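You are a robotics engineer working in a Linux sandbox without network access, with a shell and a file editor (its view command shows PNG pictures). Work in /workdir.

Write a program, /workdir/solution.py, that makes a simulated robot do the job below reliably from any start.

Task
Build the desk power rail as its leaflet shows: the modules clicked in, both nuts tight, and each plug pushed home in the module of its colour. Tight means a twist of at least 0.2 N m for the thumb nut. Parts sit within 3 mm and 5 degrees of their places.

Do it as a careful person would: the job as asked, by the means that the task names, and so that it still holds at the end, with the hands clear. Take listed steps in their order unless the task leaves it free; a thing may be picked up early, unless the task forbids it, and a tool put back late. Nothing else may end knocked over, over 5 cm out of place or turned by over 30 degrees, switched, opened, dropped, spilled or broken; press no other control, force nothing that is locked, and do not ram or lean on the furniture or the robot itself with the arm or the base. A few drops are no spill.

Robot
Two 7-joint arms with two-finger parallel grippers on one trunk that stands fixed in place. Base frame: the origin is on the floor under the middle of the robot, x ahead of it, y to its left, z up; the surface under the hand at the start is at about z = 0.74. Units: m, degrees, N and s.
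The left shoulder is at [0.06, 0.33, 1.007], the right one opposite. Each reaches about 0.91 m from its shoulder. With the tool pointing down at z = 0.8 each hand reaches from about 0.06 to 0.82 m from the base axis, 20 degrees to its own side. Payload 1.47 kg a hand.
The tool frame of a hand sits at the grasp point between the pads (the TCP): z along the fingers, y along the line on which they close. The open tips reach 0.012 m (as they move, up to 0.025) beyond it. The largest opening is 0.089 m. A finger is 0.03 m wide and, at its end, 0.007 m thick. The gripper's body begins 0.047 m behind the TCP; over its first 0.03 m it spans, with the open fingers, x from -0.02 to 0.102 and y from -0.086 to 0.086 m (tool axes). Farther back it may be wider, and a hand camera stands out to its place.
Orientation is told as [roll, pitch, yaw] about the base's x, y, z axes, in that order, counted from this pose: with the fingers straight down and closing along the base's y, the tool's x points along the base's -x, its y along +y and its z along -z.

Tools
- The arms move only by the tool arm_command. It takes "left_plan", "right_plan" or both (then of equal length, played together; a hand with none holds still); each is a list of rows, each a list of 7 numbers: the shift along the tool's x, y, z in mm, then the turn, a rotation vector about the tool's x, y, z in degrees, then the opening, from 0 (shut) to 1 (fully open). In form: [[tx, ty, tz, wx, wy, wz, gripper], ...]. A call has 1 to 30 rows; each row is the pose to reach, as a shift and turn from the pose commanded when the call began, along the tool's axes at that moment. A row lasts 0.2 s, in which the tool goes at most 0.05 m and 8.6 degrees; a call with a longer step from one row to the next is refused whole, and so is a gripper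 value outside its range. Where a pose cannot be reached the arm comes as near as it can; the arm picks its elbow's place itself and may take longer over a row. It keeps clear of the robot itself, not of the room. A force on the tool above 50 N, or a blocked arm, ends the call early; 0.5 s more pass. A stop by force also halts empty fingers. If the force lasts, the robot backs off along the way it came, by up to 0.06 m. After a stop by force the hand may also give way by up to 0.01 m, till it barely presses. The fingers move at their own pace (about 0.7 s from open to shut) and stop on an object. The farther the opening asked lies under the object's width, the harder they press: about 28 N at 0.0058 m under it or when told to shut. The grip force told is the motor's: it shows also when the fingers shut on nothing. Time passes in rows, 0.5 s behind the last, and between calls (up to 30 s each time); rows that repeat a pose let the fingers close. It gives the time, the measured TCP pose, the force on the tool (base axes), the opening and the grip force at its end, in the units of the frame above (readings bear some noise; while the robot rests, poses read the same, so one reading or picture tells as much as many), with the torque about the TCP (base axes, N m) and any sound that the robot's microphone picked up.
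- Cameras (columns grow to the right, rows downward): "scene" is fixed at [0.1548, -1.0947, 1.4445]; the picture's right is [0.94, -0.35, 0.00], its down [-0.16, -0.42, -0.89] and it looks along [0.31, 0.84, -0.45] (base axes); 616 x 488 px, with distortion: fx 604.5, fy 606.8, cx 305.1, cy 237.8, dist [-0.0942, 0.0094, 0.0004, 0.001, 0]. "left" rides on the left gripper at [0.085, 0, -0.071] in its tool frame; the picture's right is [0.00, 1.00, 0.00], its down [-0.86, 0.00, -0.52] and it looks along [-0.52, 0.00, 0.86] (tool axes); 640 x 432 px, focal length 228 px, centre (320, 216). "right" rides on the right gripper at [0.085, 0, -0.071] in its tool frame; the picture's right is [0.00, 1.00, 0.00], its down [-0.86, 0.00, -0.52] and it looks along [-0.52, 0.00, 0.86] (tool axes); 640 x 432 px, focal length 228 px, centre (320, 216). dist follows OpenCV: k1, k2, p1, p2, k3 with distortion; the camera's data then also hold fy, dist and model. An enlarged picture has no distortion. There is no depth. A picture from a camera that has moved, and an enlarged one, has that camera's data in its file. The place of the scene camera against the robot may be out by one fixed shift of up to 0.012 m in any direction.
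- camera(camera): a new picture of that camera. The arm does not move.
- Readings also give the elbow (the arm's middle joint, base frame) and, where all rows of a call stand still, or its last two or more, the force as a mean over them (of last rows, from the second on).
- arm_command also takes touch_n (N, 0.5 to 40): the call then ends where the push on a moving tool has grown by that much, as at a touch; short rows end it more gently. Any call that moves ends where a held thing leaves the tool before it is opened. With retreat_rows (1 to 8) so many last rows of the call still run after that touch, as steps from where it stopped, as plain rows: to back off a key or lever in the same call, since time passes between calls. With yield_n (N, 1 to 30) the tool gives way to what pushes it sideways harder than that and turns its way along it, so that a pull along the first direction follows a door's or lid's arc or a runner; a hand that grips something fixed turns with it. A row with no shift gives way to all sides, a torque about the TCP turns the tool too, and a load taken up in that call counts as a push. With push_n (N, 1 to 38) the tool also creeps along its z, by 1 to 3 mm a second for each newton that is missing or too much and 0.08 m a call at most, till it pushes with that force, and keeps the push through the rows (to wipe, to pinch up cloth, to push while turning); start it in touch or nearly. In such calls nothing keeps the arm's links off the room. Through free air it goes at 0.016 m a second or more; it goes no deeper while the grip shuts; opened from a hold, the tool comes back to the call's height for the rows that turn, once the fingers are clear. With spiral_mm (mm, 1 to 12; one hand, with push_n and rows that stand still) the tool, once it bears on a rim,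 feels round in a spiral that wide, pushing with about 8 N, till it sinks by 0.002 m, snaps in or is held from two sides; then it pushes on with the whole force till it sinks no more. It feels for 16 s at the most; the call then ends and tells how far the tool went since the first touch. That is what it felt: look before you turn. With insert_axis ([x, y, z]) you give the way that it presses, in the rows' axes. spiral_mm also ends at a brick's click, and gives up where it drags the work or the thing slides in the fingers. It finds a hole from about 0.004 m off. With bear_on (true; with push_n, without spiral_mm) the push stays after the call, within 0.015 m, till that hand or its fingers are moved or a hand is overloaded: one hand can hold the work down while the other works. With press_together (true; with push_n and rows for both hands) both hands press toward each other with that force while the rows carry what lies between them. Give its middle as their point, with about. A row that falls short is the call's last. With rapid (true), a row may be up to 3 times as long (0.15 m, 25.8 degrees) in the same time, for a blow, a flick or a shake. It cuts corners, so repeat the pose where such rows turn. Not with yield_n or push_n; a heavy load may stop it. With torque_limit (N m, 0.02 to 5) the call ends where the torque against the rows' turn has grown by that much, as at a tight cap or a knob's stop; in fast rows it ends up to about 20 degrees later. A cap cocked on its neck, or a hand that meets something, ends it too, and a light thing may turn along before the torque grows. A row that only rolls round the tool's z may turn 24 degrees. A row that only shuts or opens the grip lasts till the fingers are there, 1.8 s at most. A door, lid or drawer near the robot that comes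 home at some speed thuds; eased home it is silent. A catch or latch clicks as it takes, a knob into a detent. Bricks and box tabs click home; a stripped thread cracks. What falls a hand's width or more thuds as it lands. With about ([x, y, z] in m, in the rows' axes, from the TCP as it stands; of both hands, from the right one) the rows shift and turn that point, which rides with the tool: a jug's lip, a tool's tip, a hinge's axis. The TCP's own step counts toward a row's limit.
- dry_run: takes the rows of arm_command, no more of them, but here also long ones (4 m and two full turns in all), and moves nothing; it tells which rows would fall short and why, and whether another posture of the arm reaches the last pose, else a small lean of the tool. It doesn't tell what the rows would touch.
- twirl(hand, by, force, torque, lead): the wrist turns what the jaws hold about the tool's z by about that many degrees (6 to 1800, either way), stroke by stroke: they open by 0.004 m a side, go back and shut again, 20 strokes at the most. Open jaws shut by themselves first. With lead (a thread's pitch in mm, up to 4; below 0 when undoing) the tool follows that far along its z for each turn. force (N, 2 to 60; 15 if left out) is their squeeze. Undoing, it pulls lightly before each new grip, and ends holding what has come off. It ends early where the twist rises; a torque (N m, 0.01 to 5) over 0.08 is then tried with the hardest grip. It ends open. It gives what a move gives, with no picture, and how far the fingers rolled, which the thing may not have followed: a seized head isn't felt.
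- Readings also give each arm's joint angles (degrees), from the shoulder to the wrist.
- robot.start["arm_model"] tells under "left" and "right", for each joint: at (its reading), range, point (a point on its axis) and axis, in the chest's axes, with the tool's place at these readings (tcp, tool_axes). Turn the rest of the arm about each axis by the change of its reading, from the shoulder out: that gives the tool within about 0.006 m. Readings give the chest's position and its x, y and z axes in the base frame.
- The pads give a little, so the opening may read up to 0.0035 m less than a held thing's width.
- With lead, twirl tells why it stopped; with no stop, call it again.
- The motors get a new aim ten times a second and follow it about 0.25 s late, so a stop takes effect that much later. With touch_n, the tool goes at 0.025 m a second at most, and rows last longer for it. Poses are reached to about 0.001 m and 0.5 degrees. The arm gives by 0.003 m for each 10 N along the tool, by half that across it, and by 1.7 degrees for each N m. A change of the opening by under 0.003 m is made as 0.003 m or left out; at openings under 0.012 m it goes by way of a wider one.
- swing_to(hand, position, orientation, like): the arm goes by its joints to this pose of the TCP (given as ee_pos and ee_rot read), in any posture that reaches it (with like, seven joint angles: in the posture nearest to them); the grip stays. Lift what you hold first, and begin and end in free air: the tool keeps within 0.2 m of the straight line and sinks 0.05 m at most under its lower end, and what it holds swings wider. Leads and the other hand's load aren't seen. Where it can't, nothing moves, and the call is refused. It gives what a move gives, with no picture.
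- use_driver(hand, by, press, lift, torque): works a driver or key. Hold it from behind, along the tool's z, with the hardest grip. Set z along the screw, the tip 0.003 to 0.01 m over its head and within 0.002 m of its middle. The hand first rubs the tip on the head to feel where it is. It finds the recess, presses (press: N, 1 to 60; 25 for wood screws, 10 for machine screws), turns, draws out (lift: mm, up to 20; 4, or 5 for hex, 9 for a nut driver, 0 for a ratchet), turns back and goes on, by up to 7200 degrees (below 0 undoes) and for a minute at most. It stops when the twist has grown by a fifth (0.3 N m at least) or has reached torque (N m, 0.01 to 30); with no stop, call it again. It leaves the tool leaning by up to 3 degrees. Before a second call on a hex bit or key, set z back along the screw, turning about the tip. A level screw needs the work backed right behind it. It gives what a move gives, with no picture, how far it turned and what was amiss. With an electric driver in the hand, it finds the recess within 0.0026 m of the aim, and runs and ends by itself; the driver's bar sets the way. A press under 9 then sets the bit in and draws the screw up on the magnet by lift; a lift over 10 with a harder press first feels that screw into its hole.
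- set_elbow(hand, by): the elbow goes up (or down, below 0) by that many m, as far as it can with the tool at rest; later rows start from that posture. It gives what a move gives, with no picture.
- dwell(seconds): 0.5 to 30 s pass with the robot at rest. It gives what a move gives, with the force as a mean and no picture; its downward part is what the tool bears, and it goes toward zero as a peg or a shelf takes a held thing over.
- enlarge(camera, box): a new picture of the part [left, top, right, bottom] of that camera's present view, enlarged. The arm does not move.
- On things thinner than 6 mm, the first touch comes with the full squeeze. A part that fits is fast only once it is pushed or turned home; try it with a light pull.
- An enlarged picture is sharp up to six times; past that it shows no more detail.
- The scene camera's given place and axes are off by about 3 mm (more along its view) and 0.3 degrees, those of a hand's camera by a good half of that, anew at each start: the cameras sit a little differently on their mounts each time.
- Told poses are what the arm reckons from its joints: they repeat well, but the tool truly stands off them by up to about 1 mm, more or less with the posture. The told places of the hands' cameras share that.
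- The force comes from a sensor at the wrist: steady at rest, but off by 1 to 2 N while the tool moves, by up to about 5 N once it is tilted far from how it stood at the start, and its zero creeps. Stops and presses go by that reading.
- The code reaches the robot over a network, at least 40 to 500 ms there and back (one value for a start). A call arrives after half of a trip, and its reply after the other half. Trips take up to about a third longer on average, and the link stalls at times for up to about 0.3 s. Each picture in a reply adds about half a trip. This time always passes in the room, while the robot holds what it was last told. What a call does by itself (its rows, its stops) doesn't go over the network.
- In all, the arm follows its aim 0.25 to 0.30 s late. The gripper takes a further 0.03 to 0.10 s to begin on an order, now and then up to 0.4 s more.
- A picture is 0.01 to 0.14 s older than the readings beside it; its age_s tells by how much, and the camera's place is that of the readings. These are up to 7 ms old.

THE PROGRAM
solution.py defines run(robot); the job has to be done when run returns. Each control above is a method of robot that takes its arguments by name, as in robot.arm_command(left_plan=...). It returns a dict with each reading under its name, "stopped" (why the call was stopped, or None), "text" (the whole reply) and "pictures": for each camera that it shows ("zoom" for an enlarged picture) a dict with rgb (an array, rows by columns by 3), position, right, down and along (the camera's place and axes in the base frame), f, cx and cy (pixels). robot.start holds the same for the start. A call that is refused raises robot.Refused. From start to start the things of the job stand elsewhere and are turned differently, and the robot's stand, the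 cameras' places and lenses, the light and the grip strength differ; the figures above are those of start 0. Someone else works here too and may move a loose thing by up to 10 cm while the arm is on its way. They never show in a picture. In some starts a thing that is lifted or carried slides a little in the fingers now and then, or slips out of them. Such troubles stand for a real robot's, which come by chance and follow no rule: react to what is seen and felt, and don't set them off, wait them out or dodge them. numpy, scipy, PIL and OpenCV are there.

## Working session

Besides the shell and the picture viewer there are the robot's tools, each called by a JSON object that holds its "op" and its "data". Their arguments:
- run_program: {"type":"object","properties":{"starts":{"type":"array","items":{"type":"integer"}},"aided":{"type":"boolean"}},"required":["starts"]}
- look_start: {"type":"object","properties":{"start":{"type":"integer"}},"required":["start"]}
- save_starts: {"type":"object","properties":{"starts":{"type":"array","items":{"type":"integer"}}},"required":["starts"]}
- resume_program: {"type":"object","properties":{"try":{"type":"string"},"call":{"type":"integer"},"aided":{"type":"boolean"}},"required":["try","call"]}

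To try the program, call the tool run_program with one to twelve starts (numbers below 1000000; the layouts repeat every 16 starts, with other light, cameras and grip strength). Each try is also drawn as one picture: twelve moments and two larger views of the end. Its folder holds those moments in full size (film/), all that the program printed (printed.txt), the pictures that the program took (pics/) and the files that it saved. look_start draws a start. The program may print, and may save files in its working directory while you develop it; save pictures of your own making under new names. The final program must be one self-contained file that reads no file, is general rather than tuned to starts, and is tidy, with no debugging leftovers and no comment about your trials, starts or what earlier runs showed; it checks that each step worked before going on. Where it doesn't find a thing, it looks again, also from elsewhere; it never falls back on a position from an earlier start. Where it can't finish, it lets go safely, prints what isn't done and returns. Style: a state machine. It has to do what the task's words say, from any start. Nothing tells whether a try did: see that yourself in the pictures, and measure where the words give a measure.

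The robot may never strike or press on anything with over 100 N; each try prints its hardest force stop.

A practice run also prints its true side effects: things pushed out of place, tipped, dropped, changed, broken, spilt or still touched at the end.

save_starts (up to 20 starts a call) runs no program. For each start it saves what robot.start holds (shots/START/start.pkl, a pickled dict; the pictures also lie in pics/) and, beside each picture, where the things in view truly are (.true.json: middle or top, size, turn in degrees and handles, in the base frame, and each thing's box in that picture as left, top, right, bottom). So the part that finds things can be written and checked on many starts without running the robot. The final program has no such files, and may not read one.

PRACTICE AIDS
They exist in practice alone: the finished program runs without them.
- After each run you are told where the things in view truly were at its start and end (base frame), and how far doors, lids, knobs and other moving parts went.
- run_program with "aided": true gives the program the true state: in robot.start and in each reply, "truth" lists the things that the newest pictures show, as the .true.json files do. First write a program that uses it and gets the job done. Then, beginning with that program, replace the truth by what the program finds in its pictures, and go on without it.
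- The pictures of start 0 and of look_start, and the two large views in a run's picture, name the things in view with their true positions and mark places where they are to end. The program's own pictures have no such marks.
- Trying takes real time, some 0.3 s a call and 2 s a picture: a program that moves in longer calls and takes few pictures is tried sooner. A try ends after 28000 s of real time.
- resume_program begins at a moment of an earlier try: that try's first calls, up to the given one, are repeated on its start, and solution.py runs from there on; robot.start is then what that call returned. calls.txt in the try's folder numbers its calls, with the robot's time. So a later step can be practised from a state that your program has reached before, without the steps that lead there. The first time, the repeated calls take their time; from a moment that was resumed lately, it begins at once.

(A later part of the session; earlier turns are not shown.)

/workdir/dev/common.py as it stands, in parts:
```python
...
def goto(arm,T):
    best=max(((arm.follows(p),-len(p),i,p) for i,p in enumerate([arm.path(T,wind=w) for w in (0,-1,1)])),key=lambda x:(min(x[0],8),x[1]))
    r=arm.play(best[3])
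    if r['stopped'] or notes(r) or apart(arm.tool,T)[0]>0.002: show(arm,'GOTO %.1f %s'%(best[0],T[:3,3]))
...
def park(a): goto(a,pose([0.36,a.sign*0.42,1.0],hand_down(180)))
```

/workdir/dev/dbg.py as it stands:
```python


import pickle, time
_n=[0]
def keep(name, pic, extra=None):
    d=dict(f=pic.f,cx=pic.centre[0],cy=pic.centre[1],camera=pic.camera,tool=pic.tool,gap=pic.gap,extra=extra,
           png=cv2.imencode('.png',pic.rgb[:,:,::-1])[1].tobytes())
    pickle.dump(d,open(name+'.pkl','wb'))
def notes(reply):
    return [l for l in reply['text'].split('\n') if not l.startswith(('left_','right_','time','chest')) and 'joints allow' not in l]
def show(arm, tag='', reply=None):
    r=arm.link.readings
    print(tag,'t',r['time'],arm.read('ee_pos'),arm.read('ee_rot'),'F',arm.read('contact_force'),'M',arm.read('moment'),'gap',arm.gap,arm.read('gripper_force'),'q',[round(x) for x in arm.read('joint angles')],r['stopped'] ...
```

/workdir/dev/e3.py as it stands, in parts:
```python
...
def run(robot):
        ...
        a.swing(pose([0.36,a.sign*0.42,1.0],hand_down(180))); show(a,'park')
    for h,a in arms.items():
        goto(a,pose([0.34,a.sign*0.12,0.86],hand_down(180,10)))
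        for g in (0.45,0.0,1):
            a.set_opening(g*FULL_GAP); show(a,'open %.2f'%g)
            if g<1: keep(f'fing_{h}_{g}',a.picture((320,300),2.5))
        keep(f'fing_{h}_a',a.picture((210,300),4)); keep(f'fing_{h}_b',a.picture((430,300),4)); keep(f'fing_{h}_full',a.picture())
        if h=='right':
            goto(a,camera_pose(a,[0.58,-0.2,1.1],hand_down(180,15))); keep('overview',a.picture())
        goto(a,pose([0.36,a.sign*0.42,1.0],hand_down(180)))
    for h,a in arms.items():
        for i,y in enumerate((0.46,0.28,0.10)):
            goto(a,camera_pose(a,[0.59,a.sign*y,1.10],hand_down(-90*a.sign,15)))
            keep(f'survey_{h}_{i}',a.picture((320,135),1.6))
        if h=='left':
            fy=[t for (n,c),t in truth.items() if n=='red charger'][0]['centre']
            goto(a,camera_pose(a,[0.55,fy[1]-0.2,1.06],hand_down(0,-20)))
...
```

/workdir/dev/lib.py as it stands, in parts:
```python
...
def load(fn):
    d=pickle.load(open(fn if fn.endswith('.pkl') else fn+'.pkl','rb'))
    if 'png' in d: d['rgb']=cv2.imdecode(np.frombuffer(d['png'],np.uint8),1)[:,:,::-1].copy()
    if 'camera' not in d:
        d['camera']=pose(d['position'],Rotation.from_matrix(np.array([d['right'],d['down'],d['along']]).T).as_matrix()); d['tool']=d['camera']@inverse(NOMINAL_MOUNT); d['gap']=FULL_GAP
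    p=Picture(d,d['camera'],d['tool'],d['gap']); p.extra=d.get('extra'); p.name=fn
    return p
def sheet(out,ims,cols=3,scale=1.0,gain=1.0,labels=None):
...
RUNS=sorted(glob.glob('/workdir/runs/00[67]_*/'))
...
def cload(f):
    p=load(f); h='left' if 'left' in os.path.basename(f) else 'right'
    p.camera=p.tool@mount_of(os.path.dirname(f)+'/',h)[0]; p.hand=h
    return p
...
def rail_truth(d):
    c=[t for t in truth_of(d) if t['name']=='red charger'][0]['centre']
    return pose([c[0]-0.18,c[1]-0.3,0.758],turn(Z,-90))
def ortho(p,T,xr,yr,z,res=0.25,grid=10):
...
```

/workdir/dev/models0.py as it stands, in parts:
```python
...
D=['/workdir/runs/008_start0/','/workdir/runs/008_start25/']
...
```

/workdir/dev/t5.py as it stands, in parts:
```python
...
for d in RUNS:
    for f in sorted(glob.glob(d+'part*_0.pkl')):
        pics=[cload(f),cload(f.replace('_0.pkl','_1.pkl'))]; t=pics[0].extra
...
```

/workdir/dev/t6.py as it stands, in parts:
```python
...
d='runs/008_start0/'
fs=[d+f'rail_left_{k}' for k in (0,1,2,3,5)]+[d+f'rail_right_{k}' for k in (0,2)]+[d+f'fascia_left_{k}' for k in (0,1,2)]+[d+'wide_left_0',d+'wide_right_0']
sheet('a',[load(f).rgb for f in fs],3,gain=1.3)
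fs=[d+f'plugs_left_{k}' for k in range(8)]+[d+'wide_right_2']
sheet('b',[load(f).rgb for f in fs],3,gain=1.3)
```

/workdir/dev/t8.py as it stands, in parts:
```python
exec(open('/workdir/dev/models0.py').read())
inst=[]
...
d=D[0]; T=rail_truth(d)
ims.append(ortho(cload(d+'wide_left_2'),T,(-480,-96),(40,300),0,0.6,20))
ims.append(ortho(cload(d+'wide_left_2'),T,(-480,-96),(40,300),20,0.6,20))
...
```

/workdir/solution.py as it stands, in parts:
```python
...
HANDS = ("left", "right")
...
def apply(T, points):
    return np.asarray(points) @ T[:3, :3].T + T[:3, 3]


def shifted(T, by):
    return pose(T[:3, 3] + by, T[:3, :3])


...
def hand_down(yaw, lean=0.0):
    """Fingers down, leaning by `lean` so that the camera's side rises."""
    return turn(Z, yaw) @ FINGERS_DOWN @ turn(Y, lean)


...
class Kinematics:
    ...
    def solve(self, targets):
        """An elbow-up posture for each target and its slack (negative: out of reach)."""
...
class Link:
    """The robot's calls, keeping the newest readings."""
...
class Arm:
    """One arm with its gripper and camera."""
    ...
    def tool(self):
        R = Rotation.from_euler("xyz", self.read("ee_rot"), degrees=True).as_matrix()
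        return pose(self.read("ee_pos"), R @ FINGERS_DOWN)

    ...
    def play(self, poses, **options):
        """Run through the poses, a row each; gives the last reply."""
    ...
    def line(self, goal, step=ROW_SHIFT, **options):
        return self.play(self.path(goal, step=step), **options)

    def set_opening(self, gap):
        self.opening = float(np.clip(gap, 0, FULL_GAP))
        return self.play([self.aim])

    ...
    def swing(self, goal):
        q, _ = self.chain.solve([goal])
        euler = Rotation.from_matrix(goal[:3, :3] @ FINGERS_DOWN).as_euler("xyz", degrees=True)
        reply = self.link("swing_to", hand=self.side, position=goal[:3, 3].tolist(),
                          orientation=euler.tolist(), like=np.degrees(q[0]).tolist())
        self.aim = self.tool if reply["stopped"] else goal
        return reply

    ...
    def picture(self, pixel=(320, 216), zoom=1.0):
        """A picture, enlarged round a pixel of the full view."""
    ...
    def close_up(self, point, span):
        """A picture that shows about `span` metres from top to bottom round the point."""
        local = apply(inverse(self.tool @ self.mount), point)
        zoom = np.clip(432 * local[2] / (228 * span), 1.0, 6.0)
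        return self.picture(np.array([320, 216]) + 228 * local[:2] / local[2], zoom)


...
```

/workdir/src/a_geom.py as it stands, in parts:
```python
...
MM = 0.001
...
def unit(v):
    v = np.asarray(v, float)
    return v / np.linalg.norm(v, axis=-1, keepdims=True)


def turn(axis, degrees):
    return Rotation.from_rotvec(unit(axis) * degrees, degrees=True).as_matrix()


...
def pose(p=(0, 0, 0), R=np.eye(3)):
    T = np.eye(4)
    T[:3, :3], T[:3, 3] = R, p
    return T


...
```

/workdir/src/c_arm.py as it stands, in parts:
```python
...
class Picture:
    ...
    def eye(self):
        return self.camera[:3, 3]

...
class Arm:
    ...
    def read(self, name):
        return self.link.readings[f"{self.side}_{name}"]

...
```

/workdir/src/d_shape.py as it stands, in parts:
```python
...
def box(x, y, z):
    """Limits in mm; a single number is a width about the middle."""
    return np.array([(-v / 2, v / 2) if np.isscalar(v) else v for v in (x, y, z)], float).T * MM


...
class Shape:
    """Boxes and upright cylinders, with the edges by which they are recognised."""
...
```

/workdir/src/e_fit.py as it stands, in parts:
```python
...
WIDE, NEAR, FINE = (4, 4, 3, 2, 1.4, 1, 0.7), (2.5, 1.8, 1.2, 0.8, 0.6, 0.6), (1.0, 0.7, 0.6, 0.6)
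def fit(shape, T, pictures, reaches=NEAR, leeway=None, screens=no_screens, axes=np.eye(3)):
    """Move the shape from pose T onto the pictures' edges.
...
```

View /workdir/view/a.png

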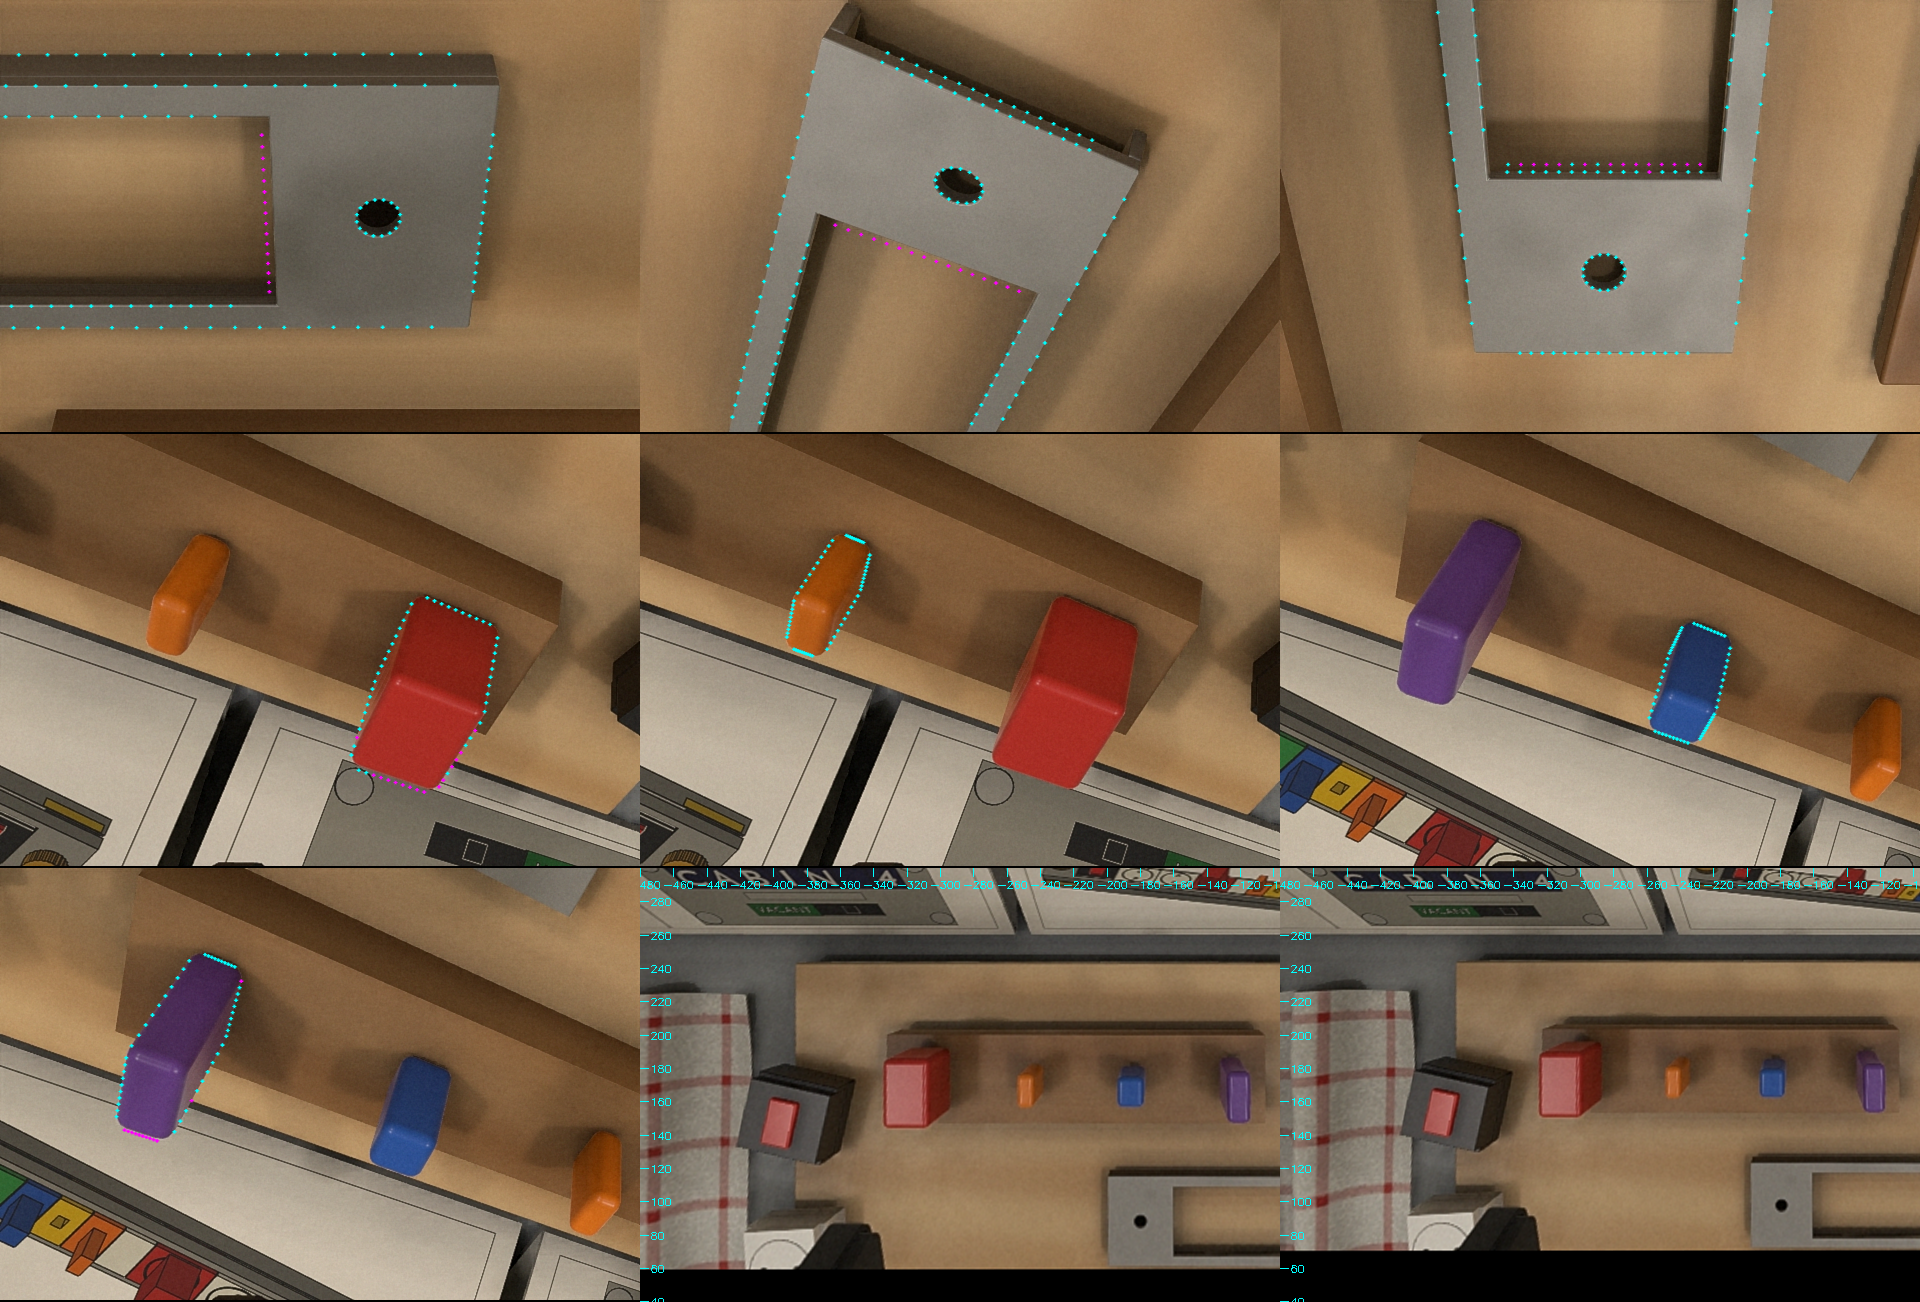

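```bash
cd /workdir && cat > dev/t9.py <<'EOF'
exec(open('/workdir/dev/models0.py').read())
def module(w,c=1.7,L=22.5,l=19.65,h=28,hs=21.5): return Shape([box(2*w,2*L,(c,hs)),box(2*w,2*l,(9.3,h))])
ims=[];lab=[]
for d in RUNS:
    for f in sorted(glob.glob(d+'part*_0.pkl')):
        pics=[cload(f),cload(f.replace('_0.pkl','_1.pkl'))]; t=pics[0].extra
        if 'module' not in t['name'] or t['name'].startswith(('white','blank')): continue
        sh=module(22.5 if 'socket' in t['name'] or 'switch' in t['name'] else 11.1)
        Fs={0:[np.eye(3)],90:[turn(Y,90),turn(Y,-90)]}.get(t['tilt'],[])
        if not Fs: continue
        c=[]
        for F in Fs:
            R=turn(Z,t['yaw'])@F; c.append(fit(sh,pose(np.array(t['centre'])-R@sh.middle,R),pics,NEAR,leeway=[5,5,5,1,1,5]))
        T,s=max(c,key=lambda x:x[1])
        p=max(pics,key=lambda p:unit(p.eye-T[:3,3])@T[:3,2])
        if s<0.3 or unit(p.eye-T[:3,3])@T[:3,2]<0.15: continue
        ims.append(ortho(p,T,(-25,25),(-25,25),28,0.2,10)); lab.append('\n\n     %s %d %d'%(t['name'][:5],t['tilt'],t['yaw']))
o=np.argsort(lab)
sheet('a',[ims[i] for i in o],8,gain=1.3,labels=[lab[i].strip() for i in o])
d=D[0];T=rail_truth(d)
for a,b,xr in (('wide_left_0','wide_left_2',(-400,-200)),('wide_right_0','wide_right_2',(150,350))):
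  A,B=cload(d+a),cload(d+b); best=[]
  for sl in range(35,75):
    for foot in range(254,272,2):
        P=T@pose([0,foot*MM,-18*MM],turn(X,sl))
        i,j=[cv2.GaussianBlur(ortho(p,P,xr,(10,120),0,1,0).mean(2),(0,0),1.5) for p in (A,B)]
        best.append((np.corrcoef(i.ravel(),j.ravel())[0,1],sl,foot))
  print(sorted(best)[-3:])
ims=[]
for d in RUNS[1:5]:
    T=rail_truth(d); ims.append(ortho(cload(d+'overview'),T,(-300,900),(-380,420),-18,1.3,50))
sheet('b',ims,2,gain=1.2)
EOF
python3 dev/t9.py
```

```text
[(np.float64(0.9596566656192533), 61, 258), (np.float64(0.9629913295761663), 60, 258), (np.float64(0.9691507020249033), 59, 256)]
[(np.float64(0.8917762629348688), 61, 260), (np.float64(0.898937517124662), 59, 256), (np.float64(0.9067223448157208), 60, 258)]
```

View /workdir/view/a.png

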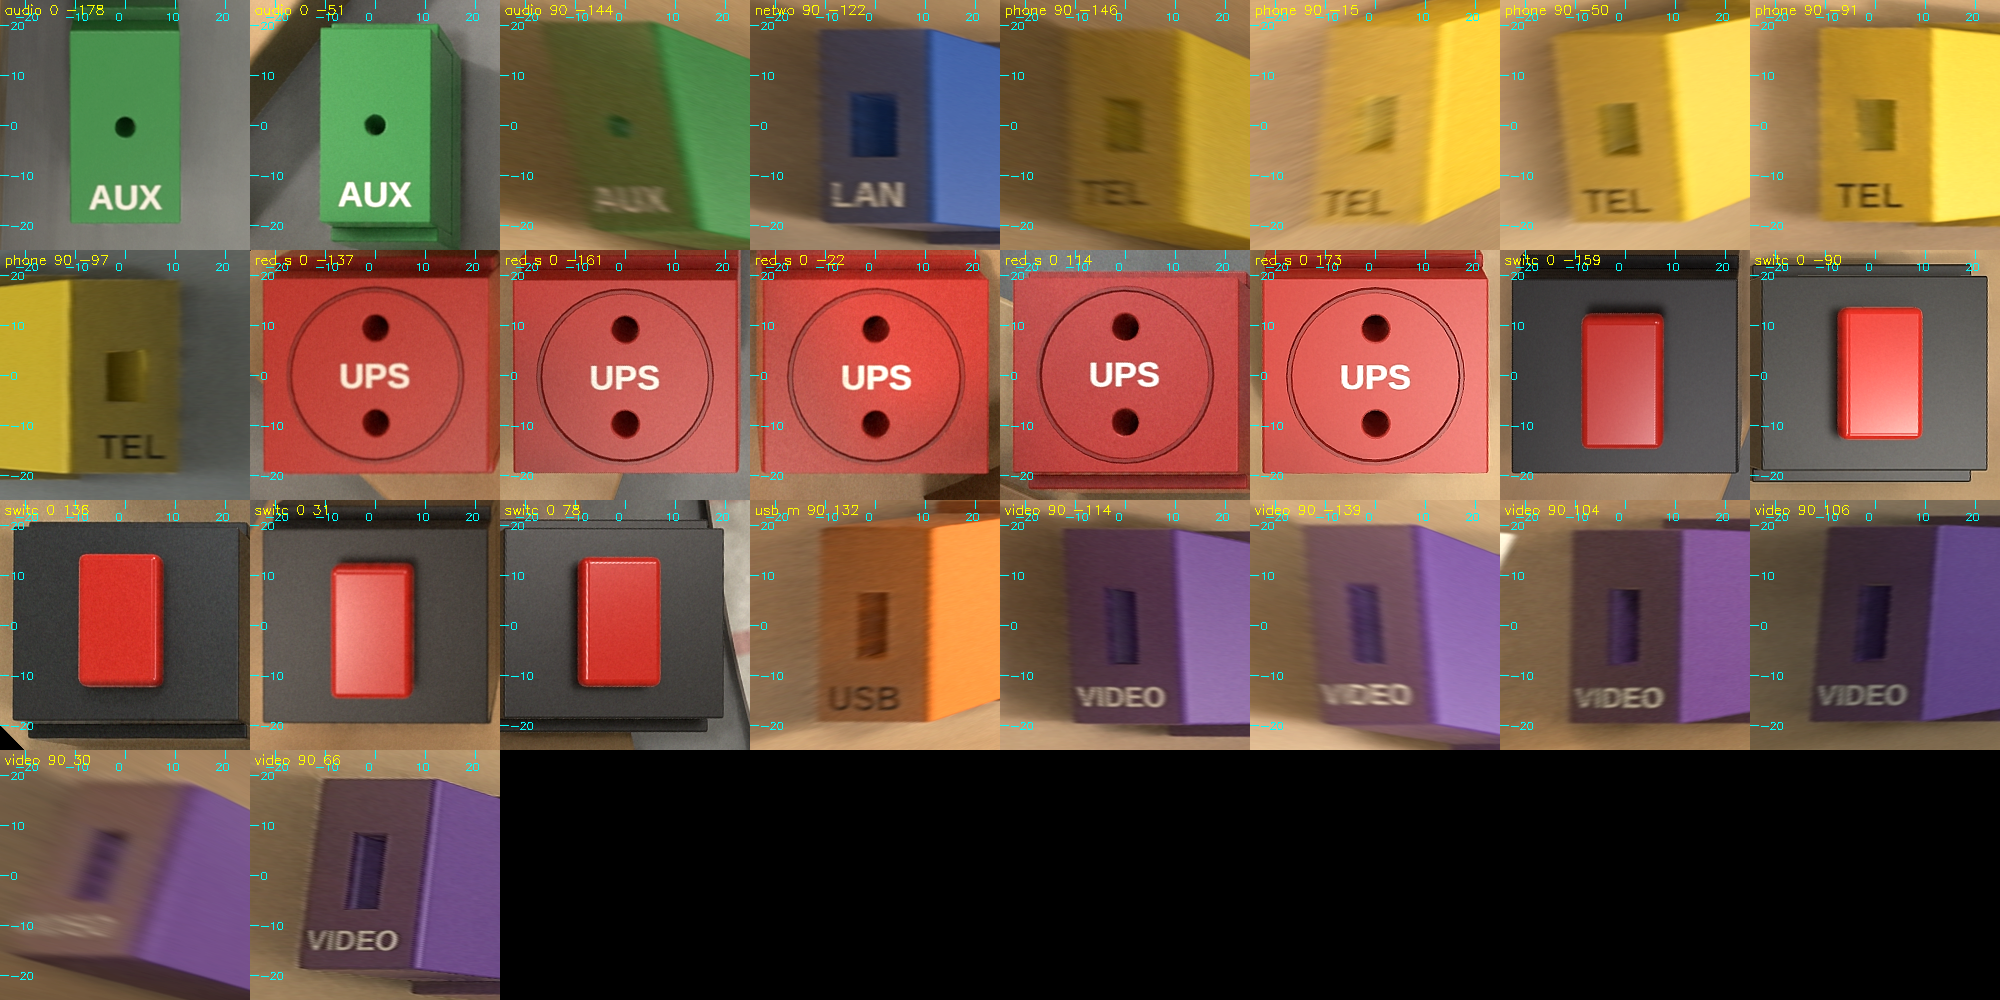

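View /workdir/view/b.png

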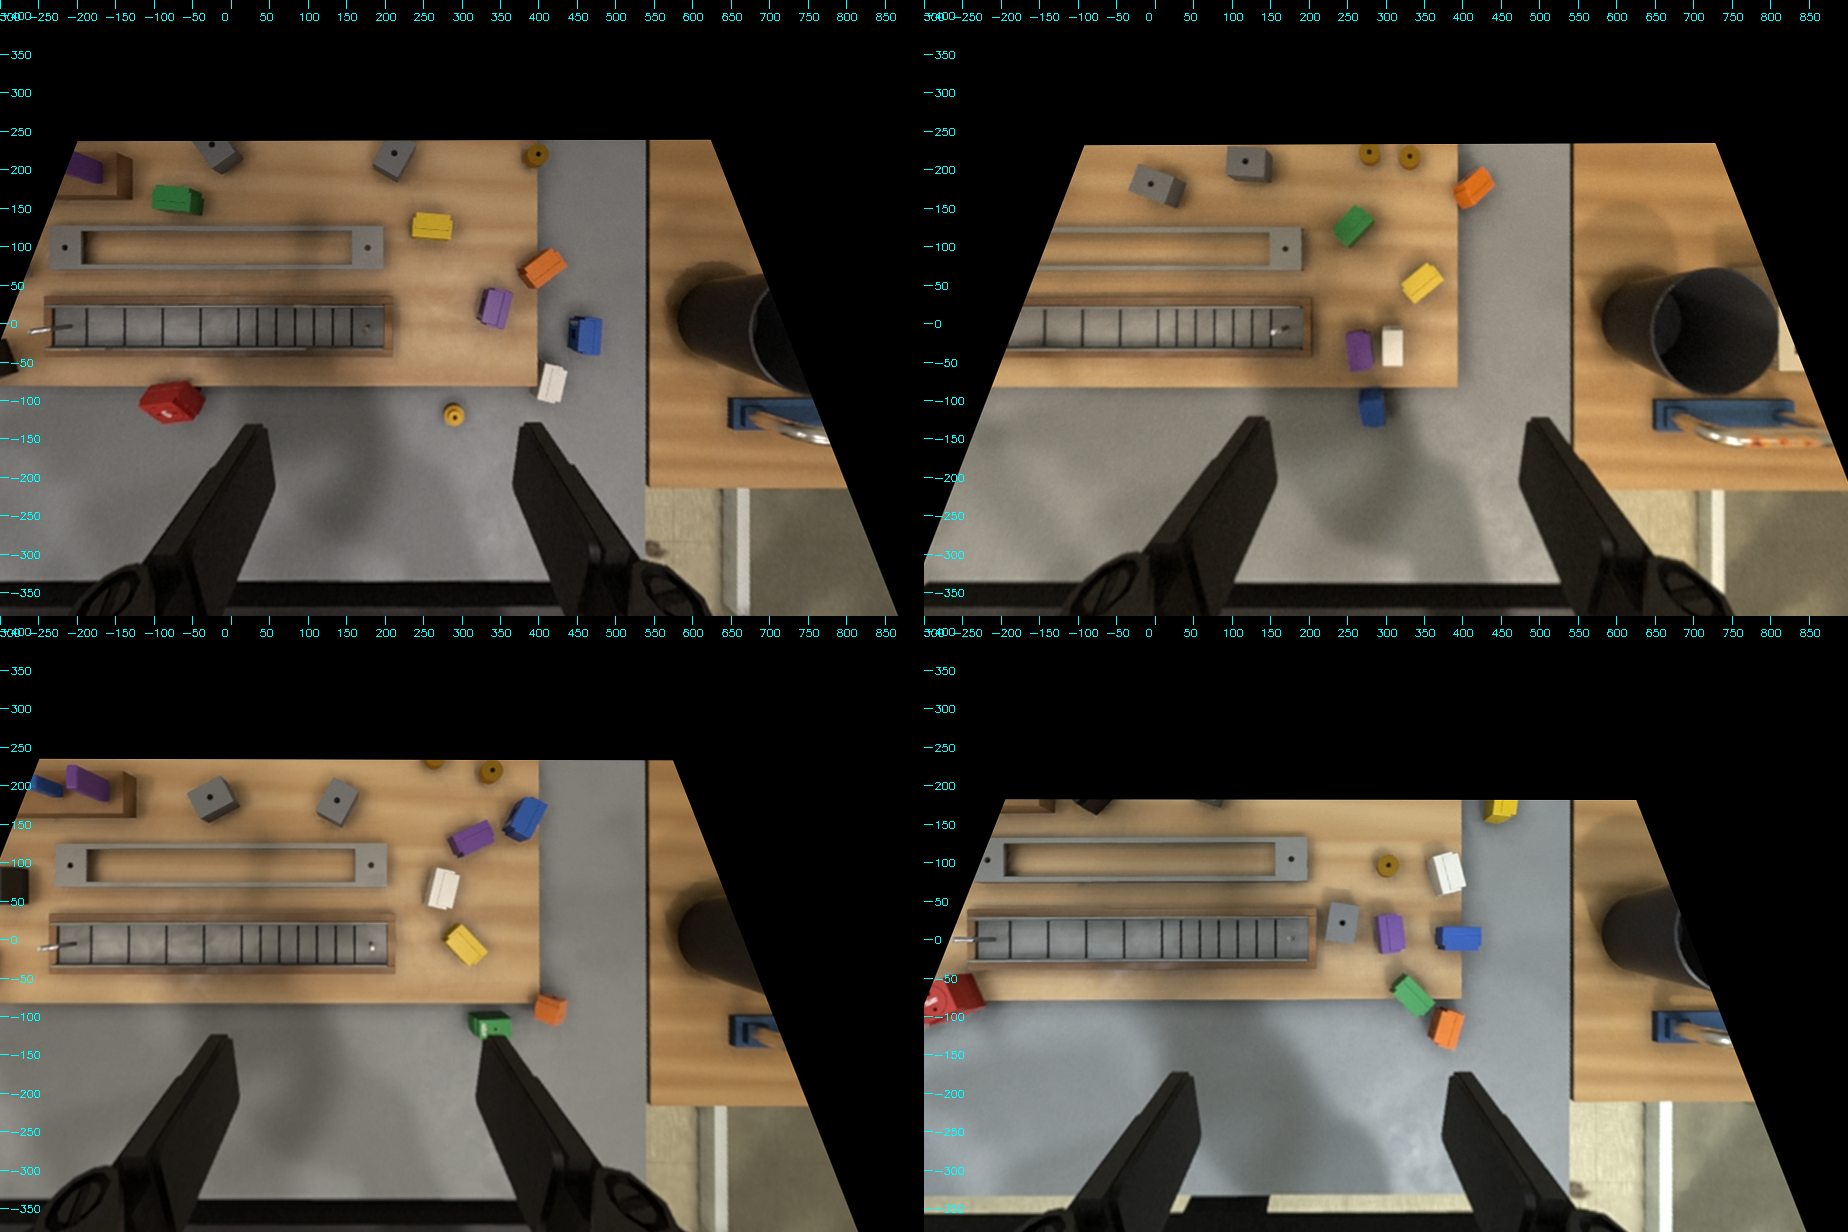

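```bash
cd /workdir && cat > dev/t9.py <<'EOF'
exec(open('/workdir/dev/models0.py').read())
ims=[];lab=[]
for d in RUNS:
    for f in sorted(glob.glob(d+'part*_[01].pkl')):
        p=load(f); t=p.extra
        if t['tilt'] not in (0,90) or ('socket' in t['name'] and t['tilt']!=0):
            ims.append(p.rgb[:,104:536]); lab.append('%s %s %d'%(f[-25:-4],t['name'][:5],t['tilt']))
print(len(ims))
sheet('a',ims[:35],7,0.66,gain=1.2,labels=lab)
EOF
python3 dev/t9.py
```

```text
28
```

View /workdir/view/a.png

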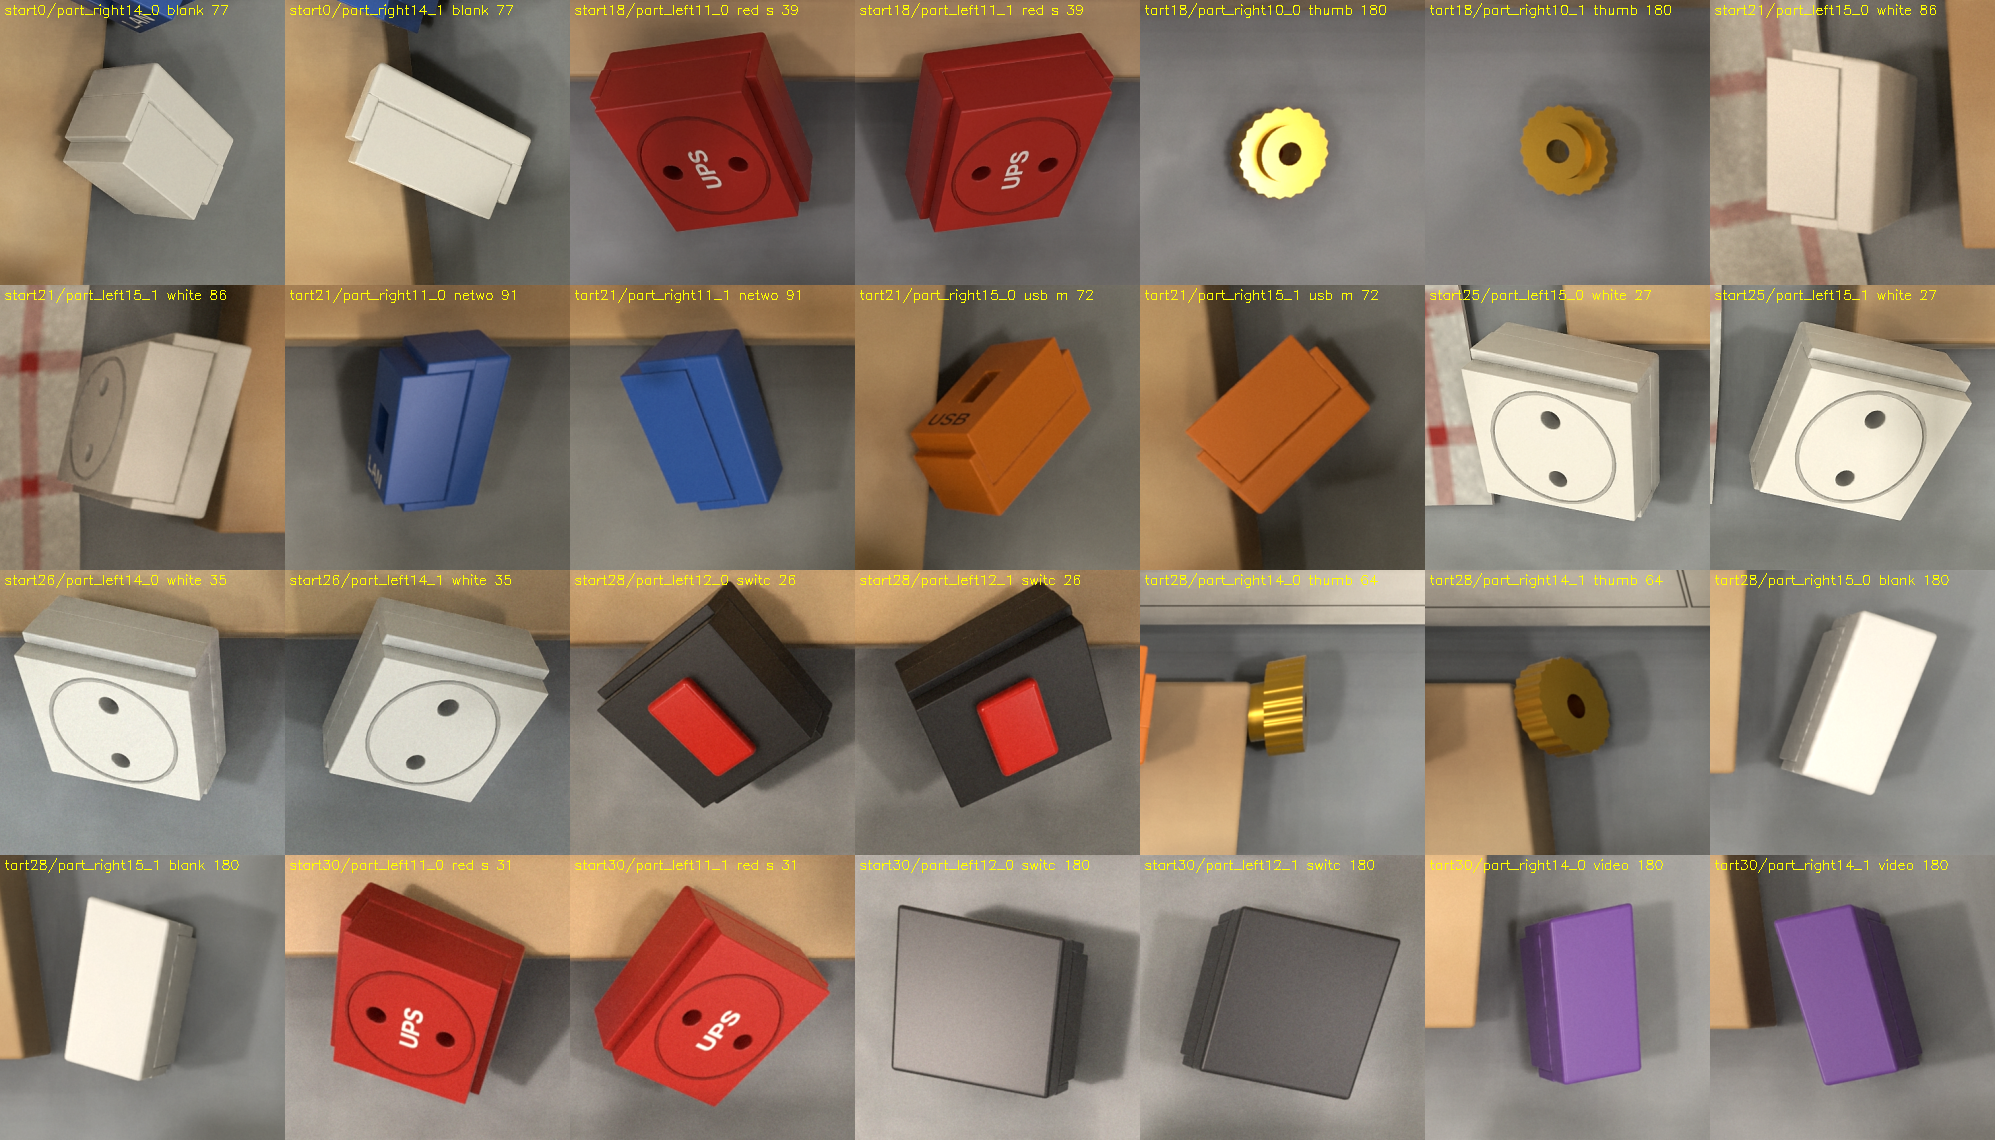

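```bash
cd /workdir && cat > dev/e5.py <<'EOF'
LOG=open('log.txt','w')
def say(*a): print(*a,file=LOG,flush=True)
def st(a,tag):
    r=a.link.readings
    say(tag,'t%.0f'%r['time'],np.round(a.tool[:3,3]*1000,1),a.read('ee_rot'),'F',a.read('contact_force'),'M',a.read('moment'),'gap %.1f'%(a.gap*1000),a.read('gripper_force'),r['stopped'],notes(r))
def tip(g): return 0.012+np.sqrt(0.055**2-(0.035465-(0.0888-g)/2)**2)-0.042039
def best_yaw(a,p,yaws):
    Ts=[pose(p,hand_down(y)) for y in yaws]; q,s=a.chain.solve(Ts); return yaws[int(np.argmax(np.minimum(s,60)))]
def pick(a,p,yaw,w,ztip,extra=14):
    yaw=best_yaw(a,[p[0],p[1],0.85],[yaw,yaw+180])
    T=pose([p[0],p[1],ztip+tip(w*MM)],hand_down(yaw))
    goto(a,shifted(T,[0,0,0.1])); a.set_opening((w+extra)*MM)
    a.line(shifted(T,[0,0,0.03])); a.line(T,touch_n=5); st(a,'down')
    a.set_opening((w-8)*MM); st(a,'grip')
    a.line(shifted(T,[0,0,0.1])); st(a,'lifted')
    keep('hand_%d'%len(glob.glob('hand_*')),a.close_up(apply(a.tool,[0,0,0.03]),0.08))
def over(a,p,yaw,z):
    T=pose([p[0],p[1],z],hand_down(yaw)); goto(a,shifted(T,[0,0,0.06])); a.line(T); return T
def release(a,w):
    a.set_opening((w+10)*MM); st(a,'open'); a.line(shifted(a.aim,[0,0,0.1]))
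import glob
def run(robot):
    link=Link(robot); arms={h:Arm(link,h) for h in HANDS}; L,R=arms['left'],arms['right']
    truth=list(robot.start['truth']); get=lambda n:[t for t in truth if t['name']==n]
    c=get('red charger')[0]['centre']
    rail=pose([c[0]-0.18,c[1]-0.3,0.758],turn(Z,-90))
    for h,a in arms.items(): a.swing(pose([0.36,a.sign*0.42,1.0],hand_down(180)))
    def tr(n):
        r=robot.camera(camera='scene'); say('   truth',[(t['centre'],t['yaw'],t['tilt']) for t in r['truth'] if t['name']==n])
    # module
    for name,x in (('switch module',-0.138),('red socket module',0.0)):
        t=get(name)[0]; pick(L,t['centre'],t['yaw'],39.3,0.758+0.0225,18)
        z0=0.758+0.005+0.0225+tip(0.0393)
        T=over(L,apply(rail,[x,0,0]),-90,z0+0.016); keep('above_'+name[:3],L.close_up(apply(L.tool,[0,0,0.04]),0.1))
        L.line(shifted(T,[0,0,-0.02]),touch_n=3); st(L,'touch (seat %.1f)'%(z0*1000))
        for f in (6,12,20,30):
            L.play([L.aim]*5,push_n=f); st(L,'push %d'%f)
        L.line(shifted(L.aim,[0,0,0.004]),touch_n=8); st(L,'pull')
        release(L,39.3+6); tr(name)
    park(L)
    for t,x in zip(get('end block'),(0.181,-0.181)):
        pick(R,t['centre'],t['yaw'],45,0.758+0.013)
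        z0=0.758+0.005+0.013+tip(0.045)
        T=over(R,apply(rail,[x,0,0]),90,z0+0.043)
        R.line(shifted(T,[0,0,-0.047]),touch_n=4); st(R,'block touch (seat %.1f)'%(z0*1000))
        R.play([R.aim]*5,push_n=10); st(R,'push')
        release(R,45); tr('end block')
    t=get('rail fascia')[0]; pick(R,t['centre'],t['yaw'],52,0.758+0.002)
    z0=0.758+0.019+0.002+tip(0.052)
    T=over(R,apply(rail,[0,0,0]),90,z0+0.025); keep('above_fascia',R.picture())
    R.line(shifted(T,[0,0,-0.029]),touch_n=4); st(R,'fascia touch (seat %.1f)'%(z0*1000))
    R.play([R.aim]*5,push_n=10); st(R,'push')
    release(R,52); tr('rail fascia')
    t=get('thumb nut')[0]; pick(R,t['centre'],180,25,0.758+0.0055)
    z0=0.758+0.030+0.0055+tip(0.025)
    T=over(R,apply(rail,[0.181,0,0]),180,z0+0.018); keep('above_nut',R.close_up(apply(R.tool,[0,0,0.04]),0.07))
    R.line(shifted(T,[0,0,-0.015]),touch_n=3); st(R,'nut touch (seat %.1f)'%(z0*1000))
    for i in range(4):
        r=link('twirl',hand='right',by=1800,lead=1.0,torque=0.3); R.aim=R.tool; R.opening=R.gap; st(R,'twirl'); tr('thumb nut')
        keep('nut_%d'%i,R.close_up(apply(R.tool,[0,0,0.02]),0.07))
        if 'tight' in r['text'] or 'twist' in r['text']: break
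    release(R,25); park(R)
    t=get('red charger')[0]; pick(L,t['centre'],180,24,0.758+0.034)
    z0=0.758+0.033+0.014+tip(0.024)
    T=over(L,apply(rail,[0,0,0]),180,z0+0.022); keep('above_plug',L.close_up(apply(L.tool,[0,0,0.04]),0.09))
    L.line(shifted(T,[0,0,-0.025]),touch_n=3); st(L,'plug touch (seat %.1f)'%(z0*1000))
    L.play([L.aim]*3,push_n=25,spiral_mm=3); st(L,'spiral')
    L.play([L.aim]*5,push_n=36); st(L,'push')
    release(L,24); tr('red charger')
    for x,top,w in ((-0.24,0.046,9),(-0.185,0.048,14),(-0.13,0.06,12)):
        p=apply(rail,[x,0.18,0]); T=pose([p[0],p[1],0.758+top-0.015+tip(w*MM)],hand_down(180))
        goto(L,shifted(T,[0,0,0.08])); L.set_opening((w+12)*MM); L.line(T); L.set_opening(0); st(L,'grip plug')
        L.line(shifted(T,[0,0,0.02]),touch_n=3); st(L,'pull plug'); L.line(shifted(T,[0,0,0.06]))
        keep('plug_%d'%w,L.close_up(apply(L.tool,[0,0,0.035]),0.07)); r=robot.camera(camera='left'); say([t for t in r['truth'] if 'stick' in t['name'] or 'tester' in t['name']])
        L.line(shifted(T,[0,0,0.02])); L.line(shifted(T,[0,0,-0.002]),touch_n=4); st(L,'back'); release(L,w)
    park(L)
EOF
cat src/[a-e]_*.py dev/dbg.py dev/common.py dev/e5.py > solution.py
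```

```text
(no output)
```

{"op": "run_program", "data": {"starts": [0], "aided": true}}

```text
start 0: the program ran to its end; ended at 433 s after 162 calls; force stops 0; side effects: none; picture: runs/009_start0/film.png
truly, at the start (base frame, m): end block middle [0.526, -0.182, 0.769], turned 132.0 degrees; end block middle [0.743, -0.161, 0.769], turned 17.0 degrees; rail fascia middle [0.625, 0.065, 0.763], turned -90.0 degrees; switch module middle [0.688, 0.444, 0.774], turned 78.0 degrees; white socket module middle [0.605, 0.445, 0.772], turned 3.0 degrees; white socket module middle [0.705, 0.105, 0.772], turned -58.0 degrees; red socket module middle [0.462, 0.286, 0.772], turned -161.0 degrees; blank module middle [0.693, -0.339, 0.763], turned -90.0 degrees; usb module middle [0.43, -0.219, 0.759], turned -172.0 degrees; phone module middle [0.596, -0.378, 0.751], turned -3.0 degrees; network module middle [0.746, -0.322, 0.769], turned -105.0 degrees; audio module middle [0.592, -0.247, 0.769], turned 88.0 degrees; video module middle [0.522, -0.285, 0.769], turned 66.0 degrees; thumb nut middle [0.681, -0.211, 0.765], turned 28.0 degrees; thumb nut middle [0.755, -0.257, 0.765], turned 51.0 degrees; red charger middle [0.71, 0.365, 0.787], turned -90.0 degrees
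truly, at the end (base frame, m): end block middle [0.529, -0.116, 0.774], turned -91.0 degrees; end block middle [0.58, 0.188, 0.775], turned -90.0 degrees; rail fascia middle [0.53, 0.065, 0.782], turned -90.0 degrees; switch module middle [0.681, 0.449, 0.774], turned 79.0 degrees; white socket module middle [0.605, 0.445, 0.772], turned 3.0 degrees; white socket module middle [0.705, 0.105, 0.772], turned -58.0 degrees; red socket module middle [0.53, 0.064, 0.777], turned -90.0 degrees; blank module middle [0.693, -0.34, 0.762], turned -90.0 degrees; usb module middle [0.421, -0.22, 0.751], turned 22.0 degrees; phone module middle [0.596, -0.378, 0.751], turned -3.0 degrees; network module middle [0.746, -0.322, 0.769], turned -106.0 degrees; audio module middle [0.593, -0.247, 0.769], turned 107.0 degrees; video module middle [0.522, -0.285, 0.769], turned 75.0 degrees; thumb nut middle [0.53, -0.117, 0.795], turned 19.0 degrees; thumb nut middle [0.755, -0.257, 0.765], turned 51.0 degrees; red charger middle [0.531, 0.064, 0.8], turned -90.0 degrees
GOTO 40.5 [0.36 0.42 1.  ] t 78.5 [0.3586, 0.4188, 0.9857] [-0.3, 0.4, 180.0] F [-0.2, 0.3, 0.2] M [-0.04, -0.04, 0.0] gap 0.0556 0.1 q [22, -39, -32, 143, -20, 73, 3] None []
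GOTO 6.2 [ 0.743      -0.161       0.89426195] t 114.3 [0.7425, -0.1605, 0.8876] [-0.3, -0.4, -163.0] F [0.2, 0.0, 0.2] M [0.0, 0.02, 0.01] gap 0.0556 0.1 q [11, 59, 7, 40, -6, 82, -1] None []
GOTO -90.0 [0.53       0.246      0.90226195] t 127.5 [0.5714, 0.1624, 0.8954] [0.1, -0.5, 112.0] F [0.2, 0.0, -0.2] M [0.0, 0.02, 0.01] gap 0.0452 27.7 q [45, 64, -4, 30, 4, 86, 111] None ['right hand out of reach, approached as far as the arm can: row 14 (row 14: the arm is stretched; short by 0.03 m and 7.0 degrees)']
GOTO 59.5 [ 0.681      -0.211       0.88834534] t 164.9 [0.6798, -0.2118, 0.8812] [-0.1, -0.4, 179.6] F [-0.1, 0.2, 0.4] M [-0.01, -0.02, 0.01] gap 0.0624 0.0 q [9, 36, 3, 80, -2, 64, 12] None []
GOTO 68.3 [ 0.53       -0.116       0.89634534] t 177.0 [0.5289, -0.1165, 0.8908] [-0.1, -0.3, -179.9] F [0.3, 0.0, -0.4] M [0.0, 0.03, 0.0] gap 0.0256 27.2 q [18, 14, 7, 113, -2, 54, 26] None []
GOTO 50.4 [0.71       0.365      0.91687553] t 347.4 [0.7097, 0.3634, 0.9046] [-0.2, 0.3, -180.0] F [-0.4, 0.6, -0.2] M [-0.08, -0.09, 0.0] gap 0.0556 0.0 q [18, 43, -32, 71, 22, 71, -14] None []
GOTO 75.4 [0.53       0.065      0.91187553] t 360.8 [0.5297, 0.0632, 0.8968] [-0.4, 0.3, 180.0] F [-0.4, 0.5, -0.3] M [-0.06, -0.08, 0.01] gap 0.0239 27.3 q [56, 20, -30, 107, 11, 56, 22] None []
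GOTO 57.0 [0.71      0.305     0.8937819] t 379.5 [0.7102, 0.3042, 0.8767] [-0.4, -0.2, 179.8] F [-0.2, 0.2, -0.2] M [-0.02, -0.06, 0.01] gap 0.0344 0.0 q [21, 44, -29, 73, 21, 68, -9] None []
```

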